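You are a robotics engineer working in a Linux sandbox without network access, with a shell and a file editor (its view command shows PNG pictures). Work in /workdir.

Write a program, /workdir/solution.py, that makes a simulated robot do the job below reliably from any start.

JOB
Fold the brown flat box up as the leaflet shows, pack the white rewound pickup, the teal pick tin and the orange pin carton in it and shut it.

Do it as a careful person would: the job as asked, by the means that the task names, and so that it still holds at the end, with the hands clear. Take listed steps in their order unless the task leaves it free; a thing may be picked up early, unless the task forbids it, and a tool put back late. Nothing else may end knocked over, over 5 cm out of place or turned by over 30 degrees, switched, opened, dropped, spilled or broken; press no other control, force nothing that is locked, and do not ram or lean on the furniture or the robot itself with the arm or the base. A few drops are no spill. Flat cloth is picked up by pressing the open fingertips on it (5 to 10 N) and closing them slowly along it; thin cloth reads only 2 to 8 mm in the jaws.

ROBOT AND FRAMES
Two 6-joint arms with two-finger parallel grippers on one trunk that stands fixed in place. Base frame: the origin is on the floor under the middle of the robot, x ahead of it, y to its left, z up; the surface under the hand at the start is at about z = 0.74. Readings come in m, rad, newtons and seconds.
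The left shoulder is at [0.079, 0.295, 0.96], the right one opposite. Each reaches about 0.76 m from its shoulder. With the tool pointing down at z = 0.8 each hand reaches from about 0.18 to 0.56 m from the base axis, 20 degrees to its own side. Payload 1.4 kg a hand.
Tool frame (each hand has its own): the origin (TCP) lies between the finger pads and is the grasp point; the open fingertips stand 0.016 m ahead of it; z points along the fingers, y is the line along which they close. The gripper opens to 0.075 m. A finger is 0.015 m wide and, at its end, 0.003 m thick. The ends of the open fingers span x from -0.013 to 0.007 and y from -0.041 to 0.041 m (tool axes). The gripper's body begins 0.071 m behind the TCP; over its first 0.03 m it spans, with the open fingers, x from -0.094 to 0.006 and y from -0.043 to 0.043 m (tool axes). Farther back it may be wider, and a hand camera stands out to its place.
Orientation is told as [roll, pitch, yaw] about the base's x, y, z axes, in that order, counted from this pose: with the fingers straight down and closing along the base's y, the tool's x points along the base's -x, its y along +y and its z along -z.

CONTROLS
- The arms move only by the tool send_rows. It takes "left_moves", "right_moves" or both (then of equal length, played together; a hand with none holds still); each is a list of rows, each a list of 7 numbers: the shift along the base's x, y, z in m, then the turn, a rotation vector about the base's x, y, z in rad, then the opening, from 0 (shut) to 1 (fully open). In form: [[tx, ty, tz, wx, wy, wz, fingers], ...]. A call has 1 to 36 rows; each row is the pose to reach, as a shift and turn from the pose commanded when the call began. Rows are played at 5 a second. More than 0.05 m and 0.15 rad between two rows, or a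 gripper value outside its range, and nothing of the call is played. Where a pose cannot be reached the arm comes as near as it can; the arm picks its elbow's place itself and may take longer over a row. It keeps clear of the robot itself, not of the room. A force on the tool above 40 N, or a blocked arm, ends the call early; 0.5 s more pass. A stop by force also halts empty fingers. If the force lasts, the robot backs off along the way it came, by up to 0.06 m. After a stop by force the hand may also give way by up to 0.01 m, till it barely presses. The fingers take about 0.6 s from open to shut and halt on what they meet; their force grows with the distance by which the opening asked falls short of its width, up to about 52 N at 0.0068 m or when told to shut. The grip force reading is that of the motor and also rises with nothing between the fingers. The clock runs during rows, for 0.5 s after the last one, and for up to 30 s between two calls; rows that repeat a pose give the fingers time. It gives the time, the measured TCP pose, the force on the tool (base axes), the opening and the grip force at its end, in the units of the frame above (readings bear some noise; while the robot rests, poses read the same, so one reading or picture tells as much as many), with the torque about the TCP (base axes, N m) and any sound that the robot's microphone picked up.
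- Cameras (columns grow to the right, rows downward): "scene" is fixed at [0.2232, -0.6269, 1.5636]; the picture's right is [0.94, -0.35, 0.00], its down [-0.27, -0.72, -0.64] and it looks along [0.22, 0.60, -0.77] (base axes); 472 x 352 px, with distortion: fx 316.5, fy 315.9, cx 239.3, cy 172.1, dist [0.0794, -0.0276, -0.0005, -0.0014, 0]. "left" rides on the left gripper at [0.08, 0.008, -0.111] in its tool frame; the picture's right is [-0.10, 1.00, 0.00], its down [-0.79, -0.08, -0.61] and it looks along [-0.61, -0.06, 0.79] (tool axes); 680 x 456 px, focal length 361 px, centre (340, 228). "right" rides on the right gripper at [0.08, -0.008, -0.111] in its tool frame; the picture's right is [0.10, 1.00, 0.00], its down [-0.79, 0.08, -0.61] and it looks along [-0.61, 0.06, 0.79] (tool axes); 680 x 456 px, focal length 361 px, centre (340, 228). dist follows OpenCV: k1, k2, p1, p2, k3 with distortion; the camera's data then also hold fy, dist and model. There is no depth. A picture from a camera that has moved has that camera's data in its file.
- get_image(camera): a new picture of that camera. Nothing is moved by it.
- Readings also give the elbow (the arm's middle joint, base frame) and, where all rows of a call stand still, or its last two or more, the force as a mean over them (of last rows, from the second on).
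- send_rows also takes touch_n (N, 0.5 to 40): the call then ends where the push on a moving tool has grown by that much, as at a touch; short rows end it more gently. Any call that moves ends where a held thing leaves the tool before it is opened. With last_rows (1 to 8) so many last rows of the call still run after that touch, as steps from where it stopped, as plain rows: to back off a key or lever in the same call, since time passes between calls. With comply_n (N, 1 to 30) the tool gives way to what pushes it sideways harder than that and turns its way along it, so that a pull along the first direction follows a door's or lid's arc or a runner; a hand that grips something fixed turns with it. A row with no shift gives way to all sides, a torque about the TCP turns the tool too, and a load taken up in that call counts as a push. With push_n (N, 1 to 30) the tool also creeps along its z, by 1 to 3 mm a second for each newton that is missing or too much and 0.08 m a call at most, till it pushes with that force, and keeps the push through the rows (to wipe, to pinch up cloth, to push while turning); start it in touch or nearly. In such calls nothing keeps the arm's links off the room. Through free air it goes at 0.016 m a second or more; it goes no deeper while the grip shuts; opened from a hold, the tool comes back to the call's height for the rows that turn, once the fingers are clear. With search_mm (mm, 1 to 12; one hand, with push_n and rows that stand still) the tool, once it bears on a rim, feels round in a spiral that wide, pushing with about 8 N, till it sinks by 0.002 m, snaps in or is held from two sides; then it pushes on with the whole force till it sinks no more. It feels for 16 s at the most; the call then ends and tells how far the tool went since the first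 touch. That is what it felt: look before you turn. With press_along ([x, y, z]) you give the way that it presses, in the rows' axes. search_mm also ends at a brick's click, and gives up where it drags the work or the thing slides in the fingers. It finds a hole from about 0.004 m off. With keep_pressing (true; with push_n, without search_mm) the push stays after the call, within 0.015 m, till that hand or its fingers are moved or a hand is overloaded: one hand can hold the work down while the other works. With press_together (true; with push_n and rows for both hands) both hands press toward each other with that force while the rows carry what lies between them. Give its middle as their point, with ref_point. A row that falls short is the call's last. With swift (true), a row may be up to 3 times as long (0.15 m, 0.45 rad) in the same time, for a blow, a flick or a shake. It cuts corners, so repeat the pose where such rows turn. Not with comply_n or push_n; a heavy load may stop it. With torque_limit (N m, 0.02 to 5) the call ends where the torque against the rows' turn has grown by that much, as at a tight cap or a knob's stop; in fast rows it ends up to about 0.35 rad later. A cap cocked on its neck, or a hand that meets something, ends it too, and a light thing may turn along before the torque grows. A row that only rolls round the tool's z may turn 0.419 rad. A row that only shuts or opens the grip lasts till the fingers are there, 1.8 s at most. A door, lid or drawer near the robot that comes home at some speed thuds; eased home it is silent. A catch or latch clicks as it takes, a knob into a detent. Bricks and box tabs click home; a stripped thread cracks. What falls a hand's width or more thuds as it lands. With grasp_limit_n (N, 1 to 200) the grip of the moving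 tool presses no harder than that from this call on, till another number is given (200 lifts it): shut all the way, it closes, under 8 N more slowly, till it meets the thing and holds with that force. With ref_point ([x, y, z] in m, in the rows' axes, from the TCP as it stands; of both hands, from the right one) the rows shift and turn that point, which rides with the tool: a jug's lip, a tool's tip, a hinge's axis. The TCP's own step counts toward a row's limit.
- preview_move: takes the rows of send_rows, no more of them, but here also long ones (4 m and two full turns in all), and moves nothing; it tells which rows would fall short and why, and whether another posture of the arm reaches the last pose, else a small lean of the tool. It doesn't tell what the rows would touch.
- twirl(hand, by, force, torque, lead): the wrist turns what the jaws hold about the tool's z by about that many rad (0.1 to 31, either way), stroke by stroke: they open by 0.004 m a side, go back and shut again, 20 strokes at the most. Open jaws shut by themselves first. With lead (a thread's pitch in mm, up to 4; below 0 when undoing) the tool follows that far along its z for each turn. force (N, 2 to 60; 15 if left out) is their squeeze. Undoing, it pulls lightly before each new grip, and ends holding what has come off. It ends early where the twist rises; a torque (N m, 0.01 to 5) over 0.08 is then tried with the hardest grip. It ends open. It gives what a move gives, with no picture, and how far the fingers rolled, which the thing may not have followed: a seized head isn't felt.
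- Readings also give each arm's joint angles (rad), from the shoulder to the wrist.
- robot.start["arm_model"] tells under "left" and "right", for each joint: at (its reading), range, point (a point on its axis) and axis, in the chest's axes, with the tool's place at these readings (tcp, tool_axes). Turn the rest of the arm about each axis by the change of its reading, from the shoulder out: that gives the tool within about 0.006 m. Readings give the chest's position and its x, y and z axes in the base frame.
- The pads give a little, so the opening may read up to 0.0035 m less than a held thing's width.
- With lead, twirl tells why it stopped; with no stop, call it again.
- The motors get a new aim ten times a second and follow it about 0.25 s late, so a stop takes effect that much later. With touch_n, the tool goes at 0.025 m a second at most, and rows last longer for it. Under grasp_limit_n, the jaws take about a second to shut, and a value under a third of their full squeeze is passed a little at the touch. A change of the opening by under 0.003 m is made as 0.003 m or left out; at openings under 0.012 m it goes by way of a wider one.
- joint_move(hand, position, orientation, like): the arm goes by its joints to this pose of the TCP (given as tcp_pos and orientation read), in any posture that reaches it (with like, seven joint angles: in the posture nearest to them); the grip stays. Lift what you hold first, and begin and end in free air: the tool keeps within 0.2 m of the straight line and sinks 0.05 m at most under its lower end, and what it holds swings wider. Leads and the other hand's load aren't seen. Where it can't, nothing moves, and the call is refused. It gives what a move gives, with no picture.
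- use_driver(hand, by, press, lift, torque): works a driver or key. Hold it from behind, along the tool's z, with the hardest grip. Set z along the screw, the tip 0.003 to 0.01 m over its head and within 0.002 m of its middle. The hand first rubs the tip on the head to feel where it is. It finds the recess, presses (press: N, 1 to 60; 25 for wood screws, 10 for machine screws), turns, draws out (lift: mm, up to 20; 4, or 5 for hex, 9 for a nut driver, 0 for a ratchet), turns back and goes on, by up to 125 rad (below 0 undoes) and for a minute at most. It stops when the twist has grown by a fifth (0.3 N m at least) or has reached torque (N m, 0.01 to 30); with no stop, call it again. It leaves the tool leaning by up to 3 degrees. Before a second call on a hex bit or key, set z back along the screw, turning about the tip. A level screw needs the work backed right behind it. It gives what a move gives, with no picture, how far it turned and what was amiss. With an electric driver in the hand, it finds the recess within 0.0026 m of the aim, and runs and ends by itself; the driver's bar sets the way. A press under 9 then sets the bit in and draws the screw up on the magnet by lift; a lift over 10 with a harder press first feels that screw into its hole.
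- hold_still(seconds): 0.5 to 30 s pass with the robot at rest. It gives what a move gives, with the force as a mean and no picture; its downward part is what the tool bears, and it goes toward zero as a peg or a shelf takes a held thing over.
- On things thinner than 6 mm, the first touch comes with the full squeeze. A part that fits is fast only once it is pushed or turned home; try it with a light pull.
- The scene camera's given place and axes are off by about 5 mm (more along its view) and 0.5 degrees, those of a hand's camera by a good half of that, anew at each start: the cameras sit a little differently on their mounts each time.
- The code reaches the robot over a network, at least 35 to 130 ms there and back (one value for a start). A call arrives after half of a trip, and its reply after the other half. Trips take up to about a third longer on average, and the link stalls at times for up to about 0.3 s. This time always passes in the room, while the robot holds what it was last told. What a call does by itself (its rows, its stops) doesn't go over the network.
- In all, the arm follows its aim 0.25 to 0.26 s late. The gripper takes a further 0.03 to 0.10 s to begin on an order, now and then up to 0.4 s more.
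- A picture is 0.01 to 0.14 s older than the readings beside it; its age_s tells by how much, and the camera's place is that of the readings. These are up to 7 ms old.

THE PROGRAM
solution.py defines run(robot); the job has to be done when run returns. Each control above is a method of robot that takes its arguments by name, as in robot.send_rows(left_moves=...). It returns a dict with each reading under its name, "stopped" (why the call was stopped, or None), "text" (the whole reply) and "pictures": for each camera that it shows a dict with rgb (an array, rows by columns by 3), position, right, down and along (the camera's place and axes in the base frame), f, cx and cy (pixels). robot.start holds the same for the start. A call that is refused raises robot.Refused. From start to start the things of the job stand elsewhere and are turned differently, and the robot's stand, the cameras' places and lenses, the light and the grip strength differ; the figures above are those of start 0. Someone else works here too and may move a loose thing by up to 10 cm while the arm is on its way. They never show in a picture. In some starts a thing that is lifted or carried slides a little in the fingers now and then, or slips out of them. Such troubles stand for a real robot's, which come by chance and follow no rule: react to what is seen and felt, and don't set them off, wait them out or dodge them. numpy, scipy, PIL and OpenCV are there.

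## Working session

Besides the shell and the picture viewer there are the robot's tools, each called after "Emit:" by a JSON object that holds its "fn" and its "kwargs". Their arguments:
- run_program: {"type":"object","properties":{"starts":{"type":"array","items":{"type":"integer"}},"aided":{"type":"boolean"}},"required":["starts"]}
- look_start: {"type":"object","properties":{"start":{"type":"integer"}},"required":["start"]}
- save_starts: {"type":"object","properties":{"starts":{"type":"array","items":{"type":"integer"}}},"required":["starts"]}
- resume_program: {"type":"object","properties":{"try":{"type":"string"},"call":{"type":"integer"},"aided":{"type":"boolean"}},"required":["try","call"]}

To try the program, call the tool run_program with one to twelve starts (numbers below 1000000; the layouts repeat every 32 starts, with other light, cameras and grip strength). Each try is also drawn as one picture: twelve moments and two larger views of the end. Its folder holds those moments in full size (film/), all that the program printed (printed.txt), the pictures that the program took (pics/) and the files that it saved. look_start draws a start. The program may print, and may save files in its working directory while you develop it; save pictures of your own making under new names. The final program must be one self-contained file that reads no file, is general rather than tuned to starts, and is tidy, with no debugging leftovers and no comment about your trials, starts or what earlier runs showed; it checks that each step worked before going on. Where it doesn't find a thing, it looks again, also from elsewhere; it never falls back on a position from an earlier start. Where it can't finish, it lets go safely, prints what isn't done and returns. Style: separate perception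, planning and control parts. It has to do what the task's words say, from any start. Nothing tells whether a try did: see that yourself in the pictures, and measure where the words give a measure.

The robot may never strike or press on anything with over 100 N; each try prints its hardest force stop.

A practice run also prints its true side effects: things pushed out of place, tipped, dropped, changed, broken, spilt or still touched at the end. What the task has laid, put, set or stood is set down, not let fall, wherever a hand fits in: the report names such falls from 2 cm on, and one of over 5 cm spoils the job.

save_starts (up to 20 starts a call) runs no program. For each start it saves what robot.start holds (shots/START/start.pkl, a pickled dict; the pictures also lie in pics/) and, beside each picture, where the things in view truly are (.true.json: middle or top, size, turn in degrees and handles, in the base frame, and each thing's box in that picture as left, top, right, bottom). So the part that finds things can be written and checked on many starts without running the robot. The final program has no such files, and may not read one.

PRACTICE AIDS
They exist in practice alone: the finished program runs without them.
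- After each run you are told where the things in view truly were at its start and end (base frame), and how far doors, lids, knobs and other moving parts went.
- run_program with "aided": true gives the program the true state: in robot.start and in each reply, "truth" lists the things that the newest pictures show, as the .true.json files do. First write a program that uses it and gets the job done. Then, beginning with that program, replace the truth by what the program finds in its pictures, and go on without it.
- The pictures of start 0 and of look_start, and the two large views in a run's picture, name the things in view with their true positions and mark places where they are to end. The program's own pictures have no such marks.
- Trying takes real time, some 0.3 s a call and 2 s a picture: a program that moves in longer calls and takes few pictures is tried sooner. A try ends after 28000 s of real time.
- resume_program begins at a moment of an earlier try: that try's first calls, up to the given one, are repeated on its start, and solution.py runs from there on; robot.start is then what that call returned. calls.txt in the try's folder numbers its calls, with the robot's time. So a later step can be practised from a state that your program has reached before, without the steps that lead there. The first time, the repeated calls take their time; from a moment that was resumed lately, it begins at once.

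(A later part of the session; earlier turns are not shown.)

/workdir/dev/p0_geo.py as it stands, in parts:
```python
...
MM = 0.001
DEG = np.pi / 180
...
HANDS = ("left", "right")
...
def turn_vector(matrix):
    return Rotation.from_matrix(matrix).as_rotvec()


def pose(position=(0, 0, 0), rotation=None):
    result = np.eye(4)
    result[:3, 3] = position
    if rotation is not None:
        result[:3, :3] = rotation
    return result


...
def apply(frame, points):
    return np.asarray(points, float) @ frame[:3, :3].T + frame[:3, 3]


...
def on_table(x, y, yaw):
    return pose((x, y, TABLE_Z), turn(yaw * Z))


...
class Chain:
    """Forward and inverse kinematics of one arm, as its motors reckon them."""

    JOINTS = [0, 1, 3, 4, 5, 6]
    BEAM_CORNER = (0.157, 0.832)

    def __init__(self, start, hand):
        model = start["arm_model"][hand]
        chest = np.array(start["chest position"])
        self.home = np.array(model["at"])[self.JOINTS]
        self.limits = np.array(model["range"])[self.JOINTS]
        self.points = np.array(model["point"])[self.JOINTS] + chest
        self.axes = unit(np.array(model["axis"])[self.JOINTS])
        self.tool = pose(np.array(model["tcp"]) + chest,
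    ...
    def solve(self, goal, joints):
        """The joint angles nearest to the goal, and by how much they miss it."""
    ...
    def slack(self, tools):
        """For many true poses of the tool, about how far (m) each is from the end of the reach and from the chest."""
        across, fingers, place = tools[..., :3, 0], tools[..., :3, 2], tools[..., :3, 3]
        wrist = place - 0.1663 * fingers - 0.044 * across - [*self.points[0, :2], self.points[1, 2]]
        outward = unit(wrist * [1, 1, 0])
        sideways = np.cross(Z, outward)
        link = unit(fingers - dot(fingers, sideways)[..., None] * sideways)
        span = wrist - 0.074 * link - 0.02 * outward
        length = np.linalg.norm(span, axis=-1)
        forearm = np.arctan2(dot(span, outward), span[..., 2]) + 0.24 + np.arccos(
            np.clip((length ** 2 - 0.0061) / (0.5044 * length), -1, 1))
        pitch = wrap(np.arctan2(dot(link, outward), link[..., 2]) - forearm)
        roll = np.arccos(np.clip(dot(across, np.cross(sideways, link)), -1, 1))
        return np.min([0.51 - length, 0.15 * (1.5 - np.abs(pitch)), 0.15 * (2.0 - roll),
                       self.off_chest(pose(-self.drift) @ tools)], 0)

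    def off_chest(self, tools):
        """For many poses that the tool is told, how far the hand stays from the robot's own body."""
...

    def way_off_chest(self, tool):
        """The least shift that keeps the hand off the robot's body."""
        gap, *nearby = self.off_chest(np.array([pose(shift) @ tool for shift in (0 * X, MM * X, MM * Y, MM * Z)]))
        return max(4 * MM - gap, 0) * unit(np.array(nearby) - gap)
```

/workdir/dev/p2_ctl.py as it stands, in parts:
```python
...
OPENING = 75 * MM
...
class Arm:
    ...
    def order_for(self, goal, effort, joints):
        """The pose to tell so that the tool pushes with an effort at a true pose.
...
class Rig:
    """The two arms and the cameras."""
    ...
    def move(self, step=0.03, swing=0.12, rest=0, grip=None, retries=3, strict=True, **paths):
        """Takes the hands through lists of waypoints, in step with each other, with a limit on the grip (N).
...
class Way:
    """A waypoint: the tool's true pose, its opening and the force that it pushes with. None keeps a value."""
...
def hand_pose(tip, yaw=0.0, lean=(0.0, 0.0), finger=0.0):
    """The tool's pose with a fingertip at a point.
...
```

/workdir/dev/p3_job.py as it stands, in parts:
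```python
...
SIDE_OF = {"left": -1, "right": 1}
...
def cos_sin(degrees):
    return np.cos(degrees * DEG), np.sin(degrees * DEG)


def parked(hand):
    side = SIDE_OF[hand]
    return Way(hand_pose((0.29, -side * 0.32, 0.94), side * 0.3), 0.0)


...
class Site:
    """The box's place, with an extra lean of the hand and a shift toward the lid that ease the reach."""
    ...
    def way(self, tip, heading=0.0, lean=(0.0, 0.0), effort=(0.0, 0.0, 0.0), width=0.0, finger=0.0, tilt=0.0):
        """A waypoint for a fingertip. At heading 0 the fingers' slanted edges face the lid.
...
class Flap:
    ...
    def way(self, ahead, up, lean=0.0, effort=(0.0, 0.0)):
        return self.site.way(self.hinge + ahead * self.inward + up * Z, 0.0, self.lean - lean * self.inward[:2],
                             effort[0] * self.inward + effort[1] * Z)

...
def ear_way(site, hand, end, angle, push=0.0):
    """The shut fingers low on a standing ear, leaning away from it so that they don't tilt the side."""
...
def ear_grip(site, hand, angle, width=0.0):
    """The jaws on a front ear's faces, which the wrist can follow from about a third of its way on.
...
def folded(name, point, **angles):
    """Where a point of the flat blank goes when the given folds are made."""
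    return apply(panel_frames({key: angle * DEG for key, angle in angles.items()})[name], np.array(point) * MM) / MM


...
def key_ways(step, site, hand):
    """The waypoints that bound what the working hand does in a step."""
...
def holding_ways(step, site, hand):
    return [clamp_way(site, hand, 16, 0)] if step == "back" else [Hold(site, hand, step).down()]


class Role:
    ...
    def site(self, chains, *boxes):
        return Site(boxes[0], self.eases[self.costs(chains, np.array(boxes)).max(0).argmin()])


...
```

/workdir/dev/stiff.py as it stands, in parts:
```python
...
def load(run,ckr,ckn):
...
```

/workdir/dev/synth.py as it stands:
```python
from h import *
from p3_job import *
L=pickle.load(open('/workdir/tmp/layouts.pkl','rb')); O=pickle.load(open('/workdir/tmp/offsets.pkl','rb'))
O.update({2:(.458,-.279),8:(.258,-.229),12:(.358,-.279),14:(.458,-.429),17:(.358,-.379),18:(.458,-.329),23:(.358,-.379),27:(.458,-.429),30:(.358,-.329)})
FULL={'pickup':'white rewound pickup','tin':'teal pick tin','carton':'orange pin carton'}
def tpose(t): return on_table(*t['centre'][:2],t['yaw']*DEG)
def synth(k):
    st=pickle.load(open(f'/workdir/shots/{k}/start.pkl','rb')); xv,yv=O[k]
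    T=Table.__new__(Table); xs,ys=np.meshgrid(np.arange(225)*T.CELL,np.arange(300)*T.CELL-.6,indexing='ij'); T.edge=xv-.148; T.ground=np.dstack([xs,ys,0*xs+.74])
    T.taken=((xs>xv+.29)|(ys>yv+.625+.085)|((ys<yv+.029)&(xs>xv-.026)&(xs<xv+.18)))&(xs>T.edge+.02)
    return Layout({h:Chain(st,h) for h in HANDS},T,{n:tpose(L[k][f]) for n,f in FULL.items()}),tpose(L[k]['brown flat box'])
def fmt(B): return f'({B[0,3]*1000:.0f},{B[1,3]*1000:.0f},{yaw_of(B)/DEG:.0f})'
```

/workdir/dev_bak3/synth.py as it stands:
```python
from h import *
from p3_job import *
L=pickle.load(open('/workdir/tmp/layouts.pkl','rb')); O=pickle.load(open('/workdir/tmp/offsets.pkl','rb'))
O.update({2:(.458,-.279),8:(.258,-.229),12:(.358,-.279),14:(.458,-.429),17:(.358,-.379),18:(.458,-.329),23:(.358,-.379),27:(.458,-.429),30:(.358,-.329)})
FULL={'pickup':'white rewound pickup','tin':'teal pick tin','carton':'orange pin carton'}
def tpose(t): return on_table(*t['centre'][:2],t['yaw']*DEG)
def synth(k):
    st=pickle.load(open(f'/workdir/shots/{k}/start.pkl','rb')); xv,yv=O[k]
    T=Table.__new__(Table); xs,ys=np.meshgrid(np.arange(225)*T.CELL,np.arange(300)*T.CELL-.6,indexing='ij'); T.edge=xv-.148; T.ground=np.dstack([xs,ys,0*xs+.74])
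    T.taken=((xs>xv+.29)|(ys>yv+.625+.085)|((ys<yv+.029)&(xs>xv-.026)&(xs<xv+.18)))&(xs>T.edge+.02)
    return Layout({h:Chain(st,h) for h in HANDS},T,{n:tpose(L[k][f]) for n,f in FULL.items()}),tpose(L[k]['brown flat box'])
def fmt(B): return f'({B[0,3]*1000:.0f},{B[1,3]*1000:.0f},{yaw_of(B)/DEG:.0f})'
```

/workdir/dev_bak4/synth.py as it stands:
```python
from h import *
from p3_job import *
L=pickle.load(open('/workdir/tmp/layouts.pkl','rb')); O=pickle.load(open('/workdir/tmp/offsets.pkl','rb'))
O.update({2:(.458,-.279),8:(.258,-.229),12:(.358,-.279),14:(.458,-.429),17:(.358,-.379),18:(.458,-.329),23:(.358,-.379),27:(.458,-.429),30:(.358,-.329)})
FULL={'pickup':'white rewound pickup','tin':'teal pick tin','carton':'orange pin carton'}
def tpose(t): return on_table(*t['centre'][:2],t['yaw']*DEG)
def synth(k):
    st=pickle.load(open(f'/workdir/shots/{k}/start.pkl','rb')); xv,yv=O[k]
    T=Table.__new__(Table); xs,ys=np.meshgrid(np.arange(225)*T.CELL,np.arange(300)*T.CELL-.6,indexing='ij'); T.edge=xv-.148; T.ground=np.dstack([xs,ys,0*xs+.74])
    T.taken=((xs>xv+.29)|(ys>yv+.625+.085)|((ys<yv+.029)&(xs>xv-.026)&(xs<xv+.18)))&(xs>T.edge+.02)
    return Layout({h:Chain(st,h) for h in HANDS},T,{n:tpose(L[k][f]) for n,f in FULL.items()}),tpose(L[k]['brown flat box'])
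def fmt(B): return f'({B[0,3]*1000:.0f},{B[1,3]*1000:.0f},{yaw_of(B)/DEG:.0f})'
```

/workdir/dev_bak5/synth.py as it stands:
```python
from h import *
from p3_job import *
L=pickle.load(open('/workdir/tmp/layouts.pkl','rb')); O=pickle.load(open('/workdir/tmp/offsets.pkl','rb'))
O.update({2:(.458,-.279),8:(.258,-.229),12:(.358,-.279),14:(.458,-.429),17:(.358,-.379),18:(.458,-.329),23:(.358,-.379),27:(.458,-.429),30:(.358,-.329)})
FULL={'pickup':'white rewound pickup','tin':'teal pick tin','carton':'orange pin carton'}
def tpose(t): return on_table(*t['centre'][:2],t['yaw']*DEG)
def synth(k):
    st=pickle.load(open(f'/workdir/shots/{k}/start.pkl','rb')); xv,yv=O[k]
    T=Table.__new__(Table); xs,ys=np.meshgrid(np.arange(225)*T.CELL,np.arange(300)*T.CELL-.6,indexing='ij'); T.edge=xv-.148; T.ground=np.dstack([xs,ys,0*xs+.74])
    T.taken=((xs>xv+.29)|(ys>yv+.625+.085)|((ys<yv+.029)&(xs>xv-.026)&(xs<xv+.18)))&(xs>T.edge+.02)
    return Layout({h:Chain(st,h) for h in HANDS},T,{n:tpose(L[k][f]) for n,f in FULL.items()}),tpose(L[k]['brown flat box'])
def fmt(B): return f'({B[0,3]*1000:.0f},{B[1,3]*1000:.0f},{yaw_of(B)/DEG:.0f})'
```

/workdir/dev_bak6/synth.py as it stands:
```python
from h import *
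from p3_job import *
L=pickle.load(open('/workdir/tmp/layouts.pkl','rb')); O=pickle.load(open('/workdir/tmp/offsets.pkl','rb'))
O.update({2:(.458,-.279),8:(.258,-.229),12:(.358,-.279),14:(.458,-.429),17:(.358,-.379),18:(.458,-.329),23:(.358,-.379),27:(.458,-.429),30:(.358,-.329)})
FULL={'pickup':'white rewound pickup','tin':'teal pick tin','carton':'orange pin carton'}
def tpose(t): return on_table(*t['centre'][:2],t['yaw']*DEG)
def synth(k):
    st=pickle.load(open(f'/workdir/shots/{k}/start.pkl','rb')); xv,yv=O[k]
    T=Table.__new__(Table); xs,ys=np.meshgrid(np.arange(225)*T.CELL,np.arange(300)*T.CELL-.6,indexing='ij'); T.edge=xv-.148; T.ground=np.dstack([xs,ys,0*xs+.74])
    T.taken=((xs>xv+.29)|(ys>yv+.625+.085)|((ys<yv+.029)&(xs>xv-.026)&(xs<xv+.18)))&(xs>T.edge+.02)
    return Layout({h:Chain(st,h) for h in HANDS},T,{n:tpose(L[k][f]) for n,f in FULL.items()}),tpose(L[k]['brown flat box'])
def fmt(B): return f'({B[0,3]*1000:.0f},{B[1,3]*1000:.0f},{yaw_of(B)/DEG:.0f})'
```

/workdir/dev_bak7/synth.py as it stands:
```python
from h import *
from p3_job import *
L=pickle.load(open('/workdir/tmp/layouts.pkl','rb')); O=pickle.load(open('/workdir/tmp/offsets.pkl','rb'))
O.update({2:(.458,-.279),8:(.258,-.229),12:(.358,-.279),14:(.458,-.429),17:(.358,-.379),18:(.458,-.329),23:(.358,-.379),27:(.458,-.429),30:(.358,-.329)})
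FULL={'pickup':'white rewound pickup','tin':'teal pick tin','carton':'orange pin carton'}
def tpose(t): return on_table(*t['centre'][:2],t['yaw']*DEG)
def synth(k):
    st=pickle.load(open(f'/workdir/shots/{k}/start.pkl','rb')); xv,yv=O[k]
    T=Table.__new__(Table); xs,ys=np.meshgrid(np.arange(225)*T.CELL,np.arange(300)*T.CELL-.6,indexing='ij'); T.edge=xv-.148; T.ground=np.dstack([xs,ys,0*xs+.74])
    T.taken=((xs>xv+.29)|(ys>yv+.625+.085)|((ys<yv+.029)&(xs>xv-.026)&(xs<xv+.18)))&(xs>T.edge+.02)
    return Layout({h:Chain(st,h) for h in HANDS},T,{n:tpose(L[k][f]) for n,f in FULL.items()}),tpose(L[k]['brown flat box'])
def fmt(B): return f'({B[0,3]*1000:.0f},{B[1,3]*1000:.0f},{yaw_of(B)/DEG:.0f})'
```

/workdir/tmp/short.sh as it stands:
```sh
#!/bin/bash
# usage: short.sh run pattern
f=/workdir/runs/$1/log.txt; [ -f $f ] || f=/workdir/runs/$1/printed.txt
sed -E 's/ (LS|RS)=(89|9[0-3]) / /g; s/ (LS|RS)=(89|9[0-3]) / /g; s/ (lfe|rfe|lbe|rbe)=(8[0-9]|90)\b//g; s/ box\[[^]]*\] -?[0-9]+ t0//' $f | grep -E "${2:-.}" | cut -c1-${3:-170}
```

```bash
cd /workdir; cat > tmp/ko3.py <<'EOF'
import sys; sys.path.insert(0,'/workdir/dev')
from synth import *
T=pickle.load(open('/workdir/tmp/ko.pkl','rb')); ch=synth(8)[0].chains['left']; sh=ch.points[0,:2]
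def terms(p):
    sph=p[4:].reshape(-1,4); out=[]
    for x,y,z,r in sph:
        o=[]
        for s in (1,-1):
            P=(T@np.array([x,s*y,z,1]))[:,:3]
            be=np.c_[P[:,0]-p[0],np.abs(P[:,2]-p[1])-p[3]]
            o.append([np.linalg.norm(np.maximum(be,0),axis=-1)+np.minimum(be.max(-1),0)-r,np.linalg.norm(P[:,:2]-sh,axis=-1)-r-p[2]])
        out+=list(np.min(o,0))
    return np.array(out).T
def res(p,p0): return np.r_[terms(p).min(1)*1000,(p-p0)*30]
rng=np.random.default_rng(0)
for name,p0 in (('3',[.157,.8,.05,.04, .08,0,-.118,.043, -.05,0.01,-.078,.06, 0,0.0,-.01,.03]),
           ('4',[.157,.8,.05,.04, .08,0,-.118,.035, -.06,0,-.08,.058, 0,0,-.01,.03,-.02,0.01,-.08,.05]),
           ('5',[.157,.8,.05,.04, .08,0,-.118,.035, -.06,0,-.08,.058, 0,0,-.0,.02,-.02,0.01,-.08,.05,-.02,0,-.04,.03])):
    p0=np.array(p0); best=None
    for k in range(25):
        s=least_squares(res,p0+rng.normal(0,.01,len(p0))*(k>0),args=(p0,),loss='soft_l1',f_scale=2)
        if best is None or s.cost<best.cost: best=s
    p=best.x; M=terms(p)*1000; e=M.min(1)
    print(name,round(best.cost),(p[:4]*1000).round(),(p[4:].reshape(-1,4)*1000).round().tolist(),np.percentile(e,[0,2,10,25,50,75,90,98,100]).round(1),np.bincount(M.argmin(1),minlength=M.shape[1]).reshape(-1,2).tolist())
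    if name=='4':
        for k in np.argsort(-np.abs(e))[:10]: print('  ',round(e[k]),M[k].argmin(),'tip',(apply(T[k],TIP)*1000).round(),'x',(T[k,:3,0]*100).round(),'z',(T[k,:3,2]*100).round())
EOF
OMP_NUM_THREADS=1 python3 tmp/ko3.py
```

```text
3 1321 [151. 823.  47.  19.] [[74.0, -0.0, -118.0, 40.0], [-57.0, 0.0, -81.0, 62.0], [-12.0, -0.0, -30.0, 39.0]] [-13.1  -8.6  -4.8  -2.5  -0.1   2.8   6.   13.2  22.8] [[74, 16], [92, 4], [93, 0]]
4 808 [145. 818.  44.  26.] [[83.0, -5.0, -121.0, 35.0], [-63.0, 5.0, -81.0, 60.0], [-9.0, -0.0, -5.0, 35.0], [-9.0, 18.0, -71.0, 41.0]] [-12.3  -9.   -3.8  -1.7  -0.1   2.1   3.9   6.1  24.6] [[52, 15], [72, 3], [56, 0], [79, 2]]
   25 2 tip [298. -16. 740.] x [14. 94. 32.] z [ 57.  19. -80.]
   -12 1 tip [202. 200. 870.] x [-72.  63. -30.] z [  9. -34. -94.]
   -12 0 tip [274. 116. 750.] x [-51.  72. -46.] z [ 44. -24. -86.]
   -10 4 tip [162. 165. 785.] x [ -6.  99. -14.] z [-37. -15. -92.]
   -10 1 tip [210. 245. 750.] x [-98.  17.  -7.] z [   7.   -1. -100.]
   -9 0 tip [234. 179. 750.] x [-50.  82. -28.] z [ 16. -23. -96.]
   -9 0 tip [282.  68. 740.] x [-35.  86. -37.] z [ 57. -11. -81.]
   -9 0 tip [216. 236. 740.] x [-67.  72. -20.] z [ -9. -34. -94.]
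   -8 0 tip [276. -24. 740.] x [-68.  71. -21.] z [ 33.   4. -94.]
   8 7 tip [178. 223. 870.] x [  5.  89. -45.] z [ 25. -45. -86.]
5 713 [141. 820.  38.  27.] [[85.0, 8.0, -124.0, 36.0], [-69.0, -15.0, -80.0, 53.0], [-2.0, 0.0, 5.0, 32.0], [-2.0, -28.0, -71.0, 33.0], [-17.0, 0.0, -32.0, 45.0]] [-13.3  -8.2  -3.4  -1.4  -0.1   1.7   3.2   5.8  27.6] [[52, 11], [71, 1], [37, 0], [75, 1], [31, 0]]
```

```bash
cd /workdir; cat > tmp/ko4.py <<'EOF'
import sys; sys.path.insert(0,'/workdir/dev')
from synth import *
T=pickle.load(open('/workdir/tmp/ko.pkl','rb')); ch=synth(8)[0].chains['left']; sh=ch.points[0,:2]
def terms(p):
    sph=p[4:].reshape(-1,3); out=[]
    for x,z,r in sph:
        P=(T@np.array([x,0,z,1]))[:,:3]
        be=np.c_[P[:,0]-p[0],np.abs(P[:,2]-p[1])-p[3]]
        out+=[np.linalg.norm(np.maximum(be,0),axis=-1)+np.minimum(be.max(-1),0)-r,np.linalg.norm(P[:,:2]-sh,axis=-1)-r-p[2]]
    return np.array(out).T
def res(p,p0): return np.r_[terms(p).min(1)*1000,(p-p0)*30]
rng=np.random.default_rng(0)
p0=np.array([.145,.818,.044,.026, .083,-.121,.037, -.063,-.081,.062, -.009,-.005,.035,-.015,-.075,.053]); best=None
for k in range(25):
    s=least_squares(res,p0+rng.normal(0,.005,len(p0))*(k>0),args=(p0,),loss='soft_l1',f_scale=2)
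    if best is None or s.cost<best.cost: best=s
p=best.x.round(3); M=terms(p)*1000; e=M.min(1)
print(round(best.cost),(p[:4]*1000).round(),(p[4:].reshape(-1,3)*1000).round().tolist(),np.percentile(e,[0,2,10,25,50,75,90,98,100]).round(1),np.bincount(M.argmin(1),minlength=M.shape[1]).reshape(-1,2).tolist())
EOF
OMP_NUM_THREADS=1 python3 tmp/ko4.py; cat dev/fake.py; cat tmp/e1.py
```

```text
908 [142. 818.  40.  24.] [[81.0, -122.0, 42.0], [-60.0, -81.0, 68.0], [-9.0, -5.0, 38.0], [-22.0, -76.0, 64.0]] [-11.2  -7.4  -3.8  -1.6   0.4   2.8   5.    6.7  23.9] [[54, 12], [70, 2], [53, 0], [85, 3]]
"""offline robot that tracks its aims perfectly; checks reach and clearances"""
from synth import *
import p4_run
class FakeRig(Rig):
    def __init__(s,start):
        s.arms={h:Arm(start,h) for h in HANDS}; s.heard=[]; s.t=0; s.worst={}; s.reply={'stopped':None}; s.job=None
        for a in s.arms.values(): a.aim=a.tool
    def wait(s,seconds=.5): s.t+=seconds
    def look(s,c): return None
    def settle(s,*h): pass
    def send(s,orders,grip):
        n=len(next(iter(orders.values()))); s.t+=n*.2+.7; j=s.job
        if grip==22: s.heard=['click click']
        if j: lay=j.layout; bp=box_points(j.angles,4); tree=cKDTree(apply(j.box,bp))
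        for i in range(n):
            for h,o in orders.items():
                a=s.arms[h]; told,way=o[i]
                if np.linalg.norm(told[:3,3]-a.told[:3,3])>.05: s.worst['ROW']=-1
                if np.linalg.norm(turn_vector(told[:3,:3]@a.told[:3,:3].T))>.15: s.worst['TURN']=-1
                a.joints=a.order_for(way.pose,way.effort,a.joints)[1]; a.told=told; a.aim=way.pose; a.grip=way.width/OPENING; a.effort=way.effort; a.width=max(way.width,.001) if grip!=18 else s.job.w
                s.low(h[0]+'sl',a.chain.slack(way.pose)*1000+8)
                if j:
                    P=hand_points(a.width); s.low(h[0]+'room',lay.room(way.pose[None],P)[0]*1000+6)
                    s.low(h[0]+'body',tree.query(apply(way.pose,P[P[:,2]<-.045]),distance_upper_bound=.03)[0].min()*1000)
            P={h:apply(a.aim,hand_points(a.grip*OPENING)) for h,a in s.arms.items()}
            s.low('hands',cKDTree(P['left']).query(P['right'],distance_upper_bound=.03)[0].min()*1000)
        return None,n-1
    def low(s,k,v): s.worst[k]=min(s.worst.get(k,99),v)
def fakejob(k):
    st=pickle.load(open(f'/workdir/shots/{k}/start.pkl','rb')); lay,B=synth(k)
    class J(p4_run.Job):
        def __init__(s): s.rig=FakeRig(st); s.chains=lay.chains; s.box=B; s.angles={}; s.lines=[]; s.table=lay.table; s.items={n:tpose(L[k][f]) for n,f in FULL.items()}; s.packed={}; s.latched=s.lid_creased=False; s.tried=defaultdict(list); s.stages=[]
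        def survey(s): s.rig.move(**{h:[parked(h)] for h in HANDS}); s.rig.worst={}; s.rig.t=40; s.rig.job=s
        def inspect(s,hand,step,doubts=None): s.rig.fly({hand:box_view(s.chains[hand],hand,s.box,p4_run.VIEWS[step])}); s.note('view '+step,hand)
        def plan_packing(s,name): r=super().plan_packing(name); s.w=r[2]; return r
        def meet_edge(s,h,p,hold): s.touch_mat(h,p,hold); s.rig.move(**{h:[p.sliding(0,0,p.PRESS,9),p.sliding(0,0,p.PRESS,3)]})
        def withdraw(s): raise GiveUp('setback '+s.out.getvalue().splitlines()[-1])
        def spot(s,*a): return True
        def ck(s,n): s.note(n); s.lines.append('\n   '+n) if s.lines and s.lines[-1][0]!='\n' else 0
        def carry(s,goal,hand): s.lines.append(f'>{hand[0]}{fmt(goal)}'); super().carry(goal,hand)
        def note(s,tag,*h):
            bad={k:round(v) for k,v in s.rig.worst.items() if v<8}; s.rig.worst={}
            if tag in('picked','over','lifted','turned','down') or tag[:5]=='drawn': bad={k:v for k,v in bad.items() if k[1:] not in('room','body')}
            if bad: s.lines.append(f'{tag}/{h[0][0] if h else ""}{bad}'.replace("'",''))
    return J()
if __name__=='__main__':
    import io,contextlib
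    p4_run.sight=lambda *a:[]
    for k in map(int,sys.argv[1:]):
        j=fakejob(k)
        j.out=io.StringIO()
        with contextlib.redirect_stdout(j.out):
            try:
                j.begin()
                while j.stages: j.next_stage()
            except GiveUp as e: j.lines.append(f'GIVEUP {e} at {j.stages[0]}')
        print(k,round(j.rig.t),' '.join(l for l in j.lines if l[0]!='\n'),flush=True)
import sys; sys.path.insert(0,'/workdir/dev')
from synth import *
lay,B=synth(8)
for (x,y,yaw) in ((.30,.03,-100),(.30,.03,-90),(.30,.06,-80),(.33,.1,-87),(.38,0,-90),(.44,0,-90),(.40,.1,-90)):
    B=on_table(x,y,yaw*DEG); print(x,y,yaw)
    for h in HANDS:
        ch=lay.chains[h]
        for e in (0,8,16):
            s=Site(B,(0,e,0))
            print('  ',h[0],e,(ch.slack(np.array([ear_way(s,h,'front',a).pose for a in (-54,-20,20,40,66)]))*1000).round().astype(int),(ch.slack(np.array([ear_grip(s,h,a).pose for a in (42,55,70,80,90,110,148)]))*1000).round().astype(int))
```

```bash
cd /workdir; cp -r dev dev_bak8; python3 - <<'EOF'
import re
p='dev/p0_geo.py'; s=open(p).read()
old=s[s.index('        across, fingers, place = tools[..., :3, 0], tools[..., :3, 2], tools[..., :3, 3]\n        camera, body'):s.index('    def way_off_chest')]
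new='''        margins = []
        for x, z, radius in self.HAND_BALLS:
            centre = tools[..., :3, 3] + x * tools[..., :3, 0] + z * tools[..., :3, 2]
            ahead, aside = centre[..., 0] - self.BEAM_FACE, np.abs(centre[..., 2] - self.BEAM_LEVEL) - self.BEAM_HALF
            beam = np.where(ahead > 0, np.hypot(ahead, np.maximum(aside, 0)), aside.clip(ahead))
            shoulder = np.linalg.norm(centre[..., :2] - self.points[0, :2], axis=-1) - self.SHOULDER
            margins.append(np.minimum(beam, shoulder) - radius)
        return np.min(margins, 0)

'''
s=s.replace(old,new)
s=s.replace("    BEAM_CORNER = (0.157, 0.832)\n","""    BEAM_FACE, BEAM_LEVEL, BEAM_HALF, SHOULDER = 0.142, 0.818, 0.024, 0.04
    HAND_BALLS = np.array([(81, -122, 43), (-60, -81, 69), (-22, -76, 65), (-9, -5, 39)]) * MM  # x, z and radius
""")
open(p,'w').write(s)
EOF
cat > tmp/e2.py <<'EOF'
import sys; sys.path.insert(0,'/workdir/dev')
from synth import *
T=pickle.load(open('/workdir/tmp/ko.pkl','rb')); lay,B=synth(8); print(np.percentile(lay.chains['left'].off_chest(T)*1000,[0,2,10,50,90,98,100]))
def g(site,hand,angle,along):
    side, (c, s) = SIDE_OF[hand], cos_sin(angle)
    tip = folded(f"{hand} front ear", (side * 118, -83, 1.5), **{f"{hand} side": 87, f"{hand} front ear": angle})
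    return Site(site.box).way(tip, side * (180 - angle), (side * along * s, along * c))
A=(42,55,70,80,90,104,125,152)
for (x,y,yaw) in ((.30,.03,-100),(.31,.03,-90),(.30,.06,-80),(.33,.1,-87),(.38,0,-90)):
    B=on_table(x,y,yaw*DEG); print(x,y,yaw,A)
    for h in HANDS:
        ch=lay.chains[h]
        for e in (0,12,24,34):
            s=Site(B,(0,e/2,0))
            print('  ',h[0],e,(ch.slack(np.array([ear_way(s,h,'front',a).pose for a in (-54,-20,20,40,66)]))*1000).round().astype(int),(ch.slack(np.array([g(s,h,a,e).pose for a in A]))*1000).round().astype(int))
EOF
OMP_NUM_THREADS=1 python3 tmp/e2.py; tmp/short.sh 090_start40 'carry|ease|ear|Giv' 200 | head -40
```

```text
[-12.2  -8.4  -4.8  -0.6   4.    5.7  22.9]
0.3 0.03 -100 (42, 55, 70, 80, 90, 104, 125, 152)
   l 0 [15  2 -2 -2 -1] [-20  -8  10  25  40  62  75  60]
   l 12 [30 17  8  8  8] [ 1 10 24 34 46 61 56 31]
   l 24 [46 31 19 18 17] [ 8 28 37 44 51 60 40  5]
   l 34 [59 43 30 28 25] [-15  22  47  51  55  58  32  -9]
   r 0 [ -4  -3  -7 -13  -7] [-31 -15   7  22  34  47  38  30]
   r 12 [ 4  4  2 -4 -2] [-14  -3  13  25  31  28  11   0]
   r 24 [10 10 11  5  3] [  1   9  19  25  28   8 -18 -28]
   r 34 [17 14 19 11  5] [ 12  17  23  25  24   0 -34 -51]
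0.31 0.03 -90 (42, 55, 70, 80, 90, 104, 125, 152)
   l 0 [ 1 -3 -2 -2 -1] [-18  -4  17  32  48  64  63  50]
   l 12 [14  7  7  7  8] [ 1 12 27 38 50 59 39 19]
   l 24 [28 18 16 17 17] [ 19  26  36  44  51  50  18 -11]
   l 34 [40 29 25 26 24] [ 20  37  43  47  51  45   7 -28]
   r 0 [ 1 -3 -2 -2 -1] [-18  -4  17  32  48  64  63  50]
   r 12 [14  7  7  7  8] [ 1 12 27 38 50 59 39 19]
   r 24 [28 18 16 17 17] [ 19  26  36  44  51  50  18 -11]
   r 34 [40 29 25 26 24] [ 33  37  43  47  51  45   7 -28]
0.3 0.06 -80 (42, 55, 70, 80, 90, 104, 125, 152)
   l 0 [ -4  -3  -7 -13  -7] [-31 -15   7  22  34  47  38  30]
   l 12 [ 4  4  2 -4 -2] [-14  -3  13  25  31  28  11   0]
   l 24 [10 10 11  5  3] [  1   9  19  25  28   8 -18 -28]
   l 34 [17 14 19 11  5] [ 12  17  23  25  24   0 -34 -51]
   r 0 [15  2 -2 -2 -1] [-20  -8  10  25  40  62  75  60]
   r 12 [30 17  8  8  8] [ 1 10 24 34 46 61 56 31]
   r 24 [46 31 19 18 17] [21 28 37 44 51 60 40  5]
   r 34 [59 43 30 28 25] [25 41 47 51 55 58 32 -9]
0.33 0.1 -87 (42, 55, 70, 80, 90, 104, 125, 152)
   l 0 [ 6 -1 -2 -1  1] [-1 15 36 51 67 81 73 61]
   l 12 [21 12  9 12 13] [17 29 45 56 68 72 49 30]
   l 24 [36 25 21 25 24] [10 42 53 60 67 59 28  0]
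   l 34 [48 36 32 35 32] [-16  22  59  63  65  54  17 -16]
   r 0 [19  7  0  1  3] [ 3 17 37 52 68 83 77 72]
   r 12 [35 22 13 15 15] [22 33 48 59 71 83 65 42]
   r 24 [51 37 27 28 27] [41 48 58 66 73 79 46 15]
   r 34 [64 49 39 39 35] [56 60 66 70 75 75 37  0]
0.38 0 -90 (42, 55, 70, 80, 90, 104, 125, 152)
   l 0 [54 38 27 31 35] [ 50  65  86 101 117 115 111 110]
   l 12 [70 55 43 47 48] [ 52  79  95 106 118 128 104  81]
   l 24 [86 71 59 63 61] [ 32  69 104 112 120 119  86  56]
   l 34 [100  84  73  75  70] [ 13  53 100 115 120 115  77  42]
   r 0 [54 38 27 31 35] [ 50  65  86 101 117 115 111 110]
   r 12 [70 55 43 47 48] [ 52  79  95 106 118 128 104  81]
   r 24 [86 71 59 63 61] [ 32  69 104 112 120 119  86  56]
   r 34 [100  84  73  75  70] [ 13  53 100 115 120 115  77  42]
  eases side [([0.0, 0.0, 0.0], np.float64(0.0)), ([-10.0, 22.0, 25.0], np.float64(3.2)), ([0.0, 0.0, 0.0], np.float64(0.0))]
[34] 86s eased:  |l tip[-141.4, -2.4, 0.1] P[14.9, 0.8, 1.2] w0
[35] 86s eased:  |l tip[-141.9, -0.6, 0.7] P[15.0, 0.4, 1.8] w0
[36] 87s eased:  |l tip[-142.1, -0.4, 1.0] P[15.0, 0.4, 3.8] w0
carry left [300.   69.2] -93.0
  eases side [([0.0, 0.0, 0.0], np.float64(0.0)), ([0.0, 0.0, 0.0], np.float64(0.0)), ([0.0, 0.0, 0.0], np.float64(0.0))]
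  [72] fit ears l n196 s0.84 d[4.3, -0.5, 0.6] -0.6 
ears left 0
  eases front ear [([0.0, 16.0, 0.0], np.float64(2.8)), ([0.0, 0.0, 0.0], np.float64(0.0))]
ears: left hand out of reach, approached as far as the arm can: row 24 (row 24: the arm would meet the robot's body; short by 0.013 m and 0.0 rad)
  [85] fit ears l n187 s0.84 d[-0.1, 0.4, 0.6] 0.2 LS?=92/92 lfe?=3/5 lbe?=-40/-41
ears left 1
  eases front ear [([0.0, 16.0, 0.0], np.float64(2.7)), ([0.0, 0.0, 0.0], np.float64(0.0))]
ears: left hand out of reach, approached as far as the arm can: row 24 (row 24: the arm would meet the robot's body; short by 0.01 m and 0.0 rad)
  [98] fit ears l n186 s0.83 d[0.2, -0.3, 0.5] -0.1 LS?=91/92 lfe?=4/5 lbe?=-40/-41
ears left 2
  eases front ear [([0.0, 16.0, 0.0], np.float64(2.8)), ([0.0, 0.0, 0.0], np.float64(0.0))]
ears: left hand out of reach, approached as far as the arm can: row 24 (row 24: the arm would meet the robot's body; short by 0.01 m and 0.0 rad)
  [111] fit ears l n190 s0.86 d[-0.4, 0.1, 0.4] 0.0 LS?=92/92 lfe?=3/5 lbe?=-40/-41
ears left 3
  eases front ear [([0.0, 16.0, 0.0], np.float64(2.8)), ([0.0, 0.0, 0.0], np.float64(0.0))]
ears: left hand out of reach, approached as far as the arm can: row 24 (row 24: the arm would meet the robot's body; short by 0.013 m and 0.0 rad)
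  [124] fit ears l n193 s0.85 d[-0.0, -0.5, 0.6] -0.0 LS?=91/92 lfe?=3/5 lbe?=-39/-41
ears left 4
  eases front ear [([0.0, 16.0, 0.0], np.float64(2.8)), ([0.0, 0.0, 0.0], np.float64(0.0))]
ears: left hand out of reach, approached as far as the arm can: row 24 (row 24: the arm would meet the robot's body; short by 0.01 m and 0.0 rad)
  [137] fit ears l n184 s0.84 d[0.5, 0.0, 0.5] -0.1 LS?=91/92 lfe?=4/5 lbe?=-38/-41
ears left 5
  eases front ear [([0.0, 16.0, 0.0], np.float64(2.8)), ([0.0, 0.0, 0.0], np.float64(0.0))]
ears: left hand out of reach, approached as far as the arm can: row 24 (row 24: the arm would meet the robot's body; short by 0.015 m and 0.0 rad)
  [150] fit ears l n185 s0.83 d[0.2, 0.2, 0.6] -0.0 LS?=92/92 lfe?=4/5 lbe?=-40/-41
ears left 6
  eases front ear [([0.0, 16.0, 0.0], np.float64(2.8)), ([0.0, 0.0, 0.0], np.float64(0.0))]
ears: left hand out of reach, approached as far as the arm can: row 24 (row 24: the arm would meet the robot's body; short by 0.013 m and 0.0 rad)
GIVEUP the step 'ears' fails
```

```bash
cd /workdir; cat dev/h.py; cat runs/090_start40/cks.txt; ls runs/090_start40; grep -n "" runs/090_start40/log.txt | sed -n '1,200p' | grep -A8 "ears left 0" | cut -c1-200
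```

```text
"""experiment harness"""
from p2_ctl import *
import pickle,os,time,sys
from collections import Counter
np.set_printoptions(precision=1,suppress=True,linewidth=220)
SIGN={'left':1,'right':-1}
class Log:
    def __init__(s,robot): s.r=robot; s.start=robot.start; s.Refused=robot.Refused; s.log=[('start',{},robot.start)]; s.n=0; s.truth={}; s.eat(robot.start)
    def eat(s,o):
        s.fresh={t['name'].replace('brown flat box','').strip():t for t in o.get('truth') or []}; s.truth.update(s.fresh)
    def __getattr__(s,n):
        def f(**k):
            o=getattr(s.r,n)(**k); s.log.append((n,k,o)); s.n+=1; s.eat(o); return o
        return f
    def save(s): pickle.dump(s.log,open('log.pkl','wb'))
SHORT={'left side':'LS','right side':'RS','left front ear':'lfe','right front ear':'rfe','left back ear':'lbe','right back ear':'rbe','front wall':'FW','wall top':'top','inner wall':'IW','back wall':'BW','lid':'lid','lid flap':'flap','left lid wing':'lw','right lid wing':'rw'}
HIDE=set(); RECS=[]
def ck(rig,name,**extra):
    pickle.dump(dict(n=rig.robot.n,arms=rig.arms,extra=extra),open(f'ck_{name}.pkl','wb')); open('cks.txt','a').write(f'{name} {rig.robot.n}\n')
def restore(robot,run,name):
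    d=pickle.load(open(f'/workdir/runs/{run}/ck_{name}.pkl','rb')); rig=Rig.__new__(Rig); rig.robot=robot; rig.arms=d['arms']; rig.heard=[]; rig.reply=robot.start; robot.n=d['n']
    for a in rig.arms.values():
        if not hasattr(a.chain,'drift'): aim=a.aim; a.adopt(a.offsets,a.mount); a.aim=aim
        if not hasattr(a,'effort'): a.effort=np.zeros(3); a.aim=a.true_tool(a.chain.solve(a.told,a.joints)[0])
    return rig,d['extra']
def rep(rig,B,tag='',hands=HANDS):
    f=rig.robot.fresh; s=f'[{rig.robot.n}] {tag}: '+' '.join(f"{v}={f[k]['now']:.0f}" for k,v in SHORT.items() if k in f and abs(f[k]['now'])>.5 and v not in HIDE)
    if '' in f: b=f['']; s+=f" box{(np.array(b['centre'])*1000).round().astype(int).tolist()} {b['yaw']:.0f} t{b['tilt']}"
    for h in hands:
        a=rig.arms[h]; s+=f" |{h[0]} tip{(apply(inverse(B)@a.tool,TIP)*1000).round(1).tolist()} P{(a.push@B[:3,:3]).round(1).tolist()} w{a.width*1000:.0f}"
    if rig.reply['stopped']: s+=' STOP '+rig.reply['stopped']
    if rig.heard: s+=' '+str(rig.heard); rig.heard=[]
    print(s)
def park(h): return hand_pose((.27,SIGN[h]*.33,.96),-SIGN[h]*.3)
def views(h,c):
    s=SIGN[h]
    return [hand_pose((c[0]-.03,c[1]+s*.10,.89),-s*.9,(0,s*.15)),hand_pose((c[0]-.07,c[1]+s*.03,.92),0),hand_pose((c[0]-.06,c[1]+s*.03,.87),-s*.3,(-.35,0)),hand_pose((c[0]-.04,c[1]-s*.04,.87),s*.7,(0,s*.3))]
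def hp(B,tip,yaw=0,lean=(0,0),finger=0):
    """box frame, mm & degrees; yaw 0 = slanted edge toward lid"""
    return B@hand_pose(np.array(tip)*MM,(yaw+90)*DEG,np.array(lean)*DEG,finger*MM)
def W(B,tip,yaw=0,lean=(0,0),f=(0,0,0),w=0,finger=0):
    return Way(hp(B,tip,yaw,lean,finger),None if w is None else w*MM,B[:3,:3]@np.array(f,float))
def main(go):
    def run(robot):
        robot=Log(robot); out=sys.stdout; sys.stdout=open('log.txt','w',buffering=1)
        try: go(robot)
        except (GiveUp,Setback) as e: print('GIVEUP',e)
        finally:
            robot.save(); sys.stdout=out; print(open('log.txt').read().splitlines()[-1][:150])
    return run
NAMES={'left side':'left side','right side':'right side','left front ear':'left front ear','right front ear':'right front ear','left back ear':'left back ear','right back ear':'right back ear','front':'front wall','top':'wall top','inner':'inner wall','back':'back wall','lid':'lid','flap':'lid flap','left wing':'left lid wing','right wing':'right lid wing'}
def true_angles(robot): return {k:robot.truth[v]['now']*DEG for k,v in NAMES.items() if v in robot.truth}
def refit(rig,h,B,angles,loose,spread=(.02,.02,.04,.005,.005,.002)):
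    s=rig.look(h); f=BoxFit(s,B,{k:v*DEG for k,v in angles.items()},np.array(spread),{k:v*DEG for k,v in loose.items()},spans=(20,14,9,6,4,3))
    t=rig.robot.truth['']; Bn=on_table(*f.box[:2,3],yaw_of(f.box))
    print(f'  fit n{f.count} s{f.share:.2f}',(f.box[:3,3]*1000).round(1),round(yaw_of(f.box)/DEG,1),'true',t['centre'],t['yaw'],{k:round(f.angles[k]/DEG) for k in loose})
    return Bn,f
def devjob(robot,run=None,name=None):
    import p4_run
    class J(p4_run.Job):
        def note(s,tag,*hands): rep(s.rig,s.box,f"{s.rig.reply.get('time',0):.0f}s {tag}",hands)
        def ck(s,name): ck(s.rig,name,B=s.box,state={k:v for k,v in s.__dict__.items() if k!='rig'})
        def record(s,step,loose,doubts,fit):
            r=s.rig.robot; tr={k:round(v/DEG) for k,v in true_angles(r).items()}; t=r.truth.get('')
            RECS.append(dict(i=len(r.log)-1,step=step,box=s.box,angles=dict(s.angles),loose=loose,doubts=doubts,truth=tr,tbox=t and truebox(r),hand=fit.shot.hand,arm=pickle.dumps(s.rig.arms[fit.shot.hand])))
            pickle.dump(RECS,open('recs.pkl','wb'))
            off=(apply(inverse(s.box),fit.box[:3,3])/MM).round(1).tolist()
            print(f'  [{r.n}] fit {step} {fit.shot.hand[0]} n{fit.count} s{fit.share:.2f} d{off} {wrap(yaw_of(fit.box)-yaw_of(s.box))/DEG:.1f}',
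                  ' '.join(f"{SHORT[NAMES[k]]}{'?' if k in doubts else ''}={fit.angles[k]/DEG:.0f}/{tr.get(k)}" for k in dict.fromkeys([*doubts,*loose]) if k in doubts or abs(fit.angles[k]/DEG-tr.get(k,0))>5))
    j=J(robot)
    if run:
        j.rig,e=restore(robot,run,name); j.__dict__.update(e.get('state',{})); j.box=e['B']
    return j

def truebox(robot):
    t=robot.truth['']; return on_table(t['centre'][0],t['centre'][1],t['yaw']*DEG)

FRONT_DONE={'left side':90,'right side':90,'left front ear':90,'right front ear':90,'left back ear':84,'right back ear':84,'front':89.5,'top':81,'inner':98}

def logged_shots(run,ckname='cal'):
    log=pickle.load(open(f'/workdir/runs/{run}/log.pkl','rb')); d=pickle.load(open(f'/workdir/runs/{run}/ck_{ckname}.pkl','rb'))
    rig=Rig.__new__(Rig); rig.arms=d['arms']; rig.heard=[]; out=[]
    for n,k,o in log[1:]:
        if n=='get_image':
            if k['camera']!='scene': out.append(rig.shot_of(k['camera'],o['pictures'][k['camera']]))
        elif 'left_tcp_pos' in o: rig.take(o)
    return rig,out,d['extra']['B']
s0 27
side10_0 30
side9_0 57
ears8_0 72
ears8_1 85
ears8_2 98
ears8_3 111
ears8_4 124
ears8_5 137
ears8_6 150
calls.txt
ck_ears8_0.pkl
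ck_ears8_1.pkl
ck_ears8_2.pkl
ck_ears8_3.pkl
ck_ears8_4.pkl
ck_ears8_5.pkl
ck_ears8_6.pkl
ck_s0.pkl
ck_side10_0.pkl
ck_side9_0.pkl
cks.txt
film
film.png
log.pkl
log.txt
pics
printed.txt
recs.pkl
solution.py
33:ears left 0
34:  eases front ear [([0.0, 16.0, 0.0], np.float64(2.8)), ([0.0, 0.0, 0.0], np.float64(0.0))]
35:[74] 224s front: LS=93 RS=92 lfe=37 lbe=-41 rbe=-40 box[302, 72, 742] -92 t0 |l tip[-70.8, -87.9, 14.2] P[1.9, -0.2, -3.5] w0
36:ears: left hand out of reach, approached as far as the arm can: row 24 (row 24: the arm would meet the robot's body; short by 0.013 m and 0.0 rad)
37:[76] 232s setback: LS=92 RS=92 lfe=5 lbe=-41 rbe=-40 box[302, 72, 742] -92 t0 |l tip[-76.4, -75.9, 37.0] P[0.0, 0.0, 0.0] w70 |r tip[58.4, 135.6, -2.5] P[1.4, 0.5, -9.5] w0
38:  [85] fit ears l n187 s0.84 d[-0.1, 0.4, 0.6] 0.2 LS?=92/92 lfe?=3/5 lbe?=-40/-41
39:ears left 1
40:  eases front ear [([0.0, 16.0, 0.0], np.float64(2.7)), ([0.0, 0.0, 0.0], np.float64(0.0))]
41:[87] 266s front: LS=93 RS=92 lfe=37 lbe=-41 rbe=-40 box[301, 72, 742] -92 t0 |l tip[-71.6, -88.3, 14.3] P[3.0, -0.1, -4.4] w0
```

```bash
cd /workdir; cat > tmp/e3.py <<'EOF'
import sys; sys.path.insert(0,'/workdir/dev')
from synth import *
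import p4_run
d=pickle.load(open('/workdir/runs/090_start40/ck_ears8_0.pkl','rb')); arm=d['arms']['left']; B=d['extra']['B']
log=pickle.load(open('/workdir/runs/090_start40/log.pkl','rb'))
print(arm.chain.drift*1000, fmt(B))
n,k,o=log[76]; print(n,o['text'][:900])
s=Site(B,(0,16,0)); ch=arm.chain
for a in (42,50,55,70):
    w=ear_grip(s,'left',a,70); j=ch.solve(w.pose,arm.joints)[0]; j=ch.solve(w.pose,j)[0]
    order,j,miss=arm.order_for(w.pose,w.effort,j)
    print(a,miss*1000,ch.slack(w.pose)*1000,ch.off_chest(order)*1000,(order[:3,3]-w.pose[:3,3])*1000,apply(w.pose,TIP)*1000,j/DEG)
EOF
OMP_NUM_THREADS=1 python3 tmp/e3.py
```

```text
[ 0.5 -1.7  0.7] (295,67,-94)
send_rows time: 231.7
left_tcp_pos: [0.2248, 0.1543, 0.792]
left_orientation: [-0.028, -0.48, -2.39]
left_force: [-0.2, 0.3, 1.3]
left_wrist_torque: [0.01, 0.03, 0.01]
left_width: 0.07
left_gripper_force: 0.1
left_joint angles: [0.564, 0.201, 0.0, 2.438, 0.663, 1.115, -1.869]
left_elbow: [0.1208, 0.2612, 1.219]
left hand out of reach, approached as far as the arm can: row 24 (row 24: the arm would meet the robot's body; short by 0.013 m and 0.0 rad)
right_tcp_pos: [0.4311, 0.0098, 0.7628]
right_orientation: [0.407, -0.194, -0.058]
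right_force: [-0.8, -2.3, 17.6]
right_wrist_torque: [-0.14, 0.1, -0.01]
right_width: 0.0
right_gripper_force: 42.8
right_joint angles: [0.569, 0.846, 0.0, 1.58, 0.321, 1.353, 0.63]
right_elbow: [0.2429, -0.1829, 1.135]
left joints allow a turn about the tool's z of: [0.0, -4.189]
chest position: [-0.0002, -0.0001, 0.9601]
chest axes: [[1.0, 0.0, 0.0003], [0.0, 1.0, 0.0],
42 0.0002277540279764242 9.994136149395885 11.91181546078536 [-4.4  2.8 -0.3] [225.  148.7 763.3] [  32.3   14.3  140.7   34.4   64.2 -107.4]
50 0.00021887409087871504 19.481880040068358 21.606593239877306 [-4.3  2.3  0.1] [227.8 145.7 763.4] [  28.9   15.1  140.7   32.7   59.5 -102.8]
55 0.00021540007666935785 24.807796718405815 27.008124612529702 [-4.2  2.   0.3] [229.8 143.9 763.4] [ 26.8  15.3 141.2  31.   56.6 -99.9]
70 0.00021019329918689654 31.228596516983746 33.66944739597126 [-3.7  1.5  0.1] [236.5 139.9 763.5] [ 26.7  12.  145.7  20.4  56.1 -82.4]
```

```bash
cd /workdir; cat > solution.py <<'EOF'
import sys; sys.path.insert(0,'/workdir/dev')
from h import *
from p4_run import *

@main
def run(robot):
    rig=Rig(robot); h='left'; arm=rig.arms[h]
    rng=np.random.default_rng(int(abs(robot.start['right_tcp_pos'][0])*1e5))
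    rig.move(**{g:[parked(g)] for g in HANDS},step=.045)
    rig.move(left=[Way(hand_pose((.33,.15,.90),-.8),0.)])
    def prev(T,w):
        mid=pose((.05,0,.03))@T; rows=[]
        for G in (mid,T): rows.append([*map(float,G[:3,3]-arm.told[:3,3]),*map(float,turn_vector(G[:3,:3]@arm.told[:3,:3].T)),float(w/OPENING)])
        return robot.r.preview_move(left_moves=rows)['text']
    out=[]
    while len(out)<90:
        B=on_table(0,rng.uniform(-.02,.12),rng.uniform(-105,-75)*DEG); kind=rng.choice(['grip','grip','grip','ear','catch','roll','back','shut'])
        if kind=='grip':
            w=ear_grip(Site(B,(0,rng.uniform(0,20),0)),h,rng.choice([42,42,42,55,70,104,150]),rng.choice([0,70]))
        elif kind=='ear': w=ear_way(Site(B,(0,rng.uniform(0,18),0)),h,'front',rng.choice([-54,-20,20,40,66]))
        elif kind in('back','shut'): w=holding_ways(kind,Site(B),h)[0]
        else:
            ws=key_ways(kind,Site(B),h); w=ws[rng.integers(len(ws))]
        xs=np.arange(.2,.44,.002); Ts=np.array([pose((x,0,0))@w.pose for x in xs])
        oc=arm.chain.off_chest(Ts); i=len(xs)-1-np.argmax(oc[::-1]<0) if (oc<0).any() else 0
        if i>100 or i<3 or arm.chain.slack(Ts[i+10])<0.003: continue
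        lo,hi=xs[i]-.016,xs[i]+.016; why=''
        if 'every row is in reach' not in prev(pose((hi,0,0))@w.pose,w.width): lo,hi=hi,hi+.032
        for _ in range(5):
            x=(lo+hi)/2; t=prev(pose((x,0,0))@w.pose,w.width)
            if 'every row is in reach' in t: hi=x
            else: lo=x; why=t
        out.append((pose((hi,0,0))@w.pose,why,kind,w.width,hi))
        pickle.dump(out,open('probe.pkl','wb'))
    print('end')
EOF
```

```text
(no output)
```

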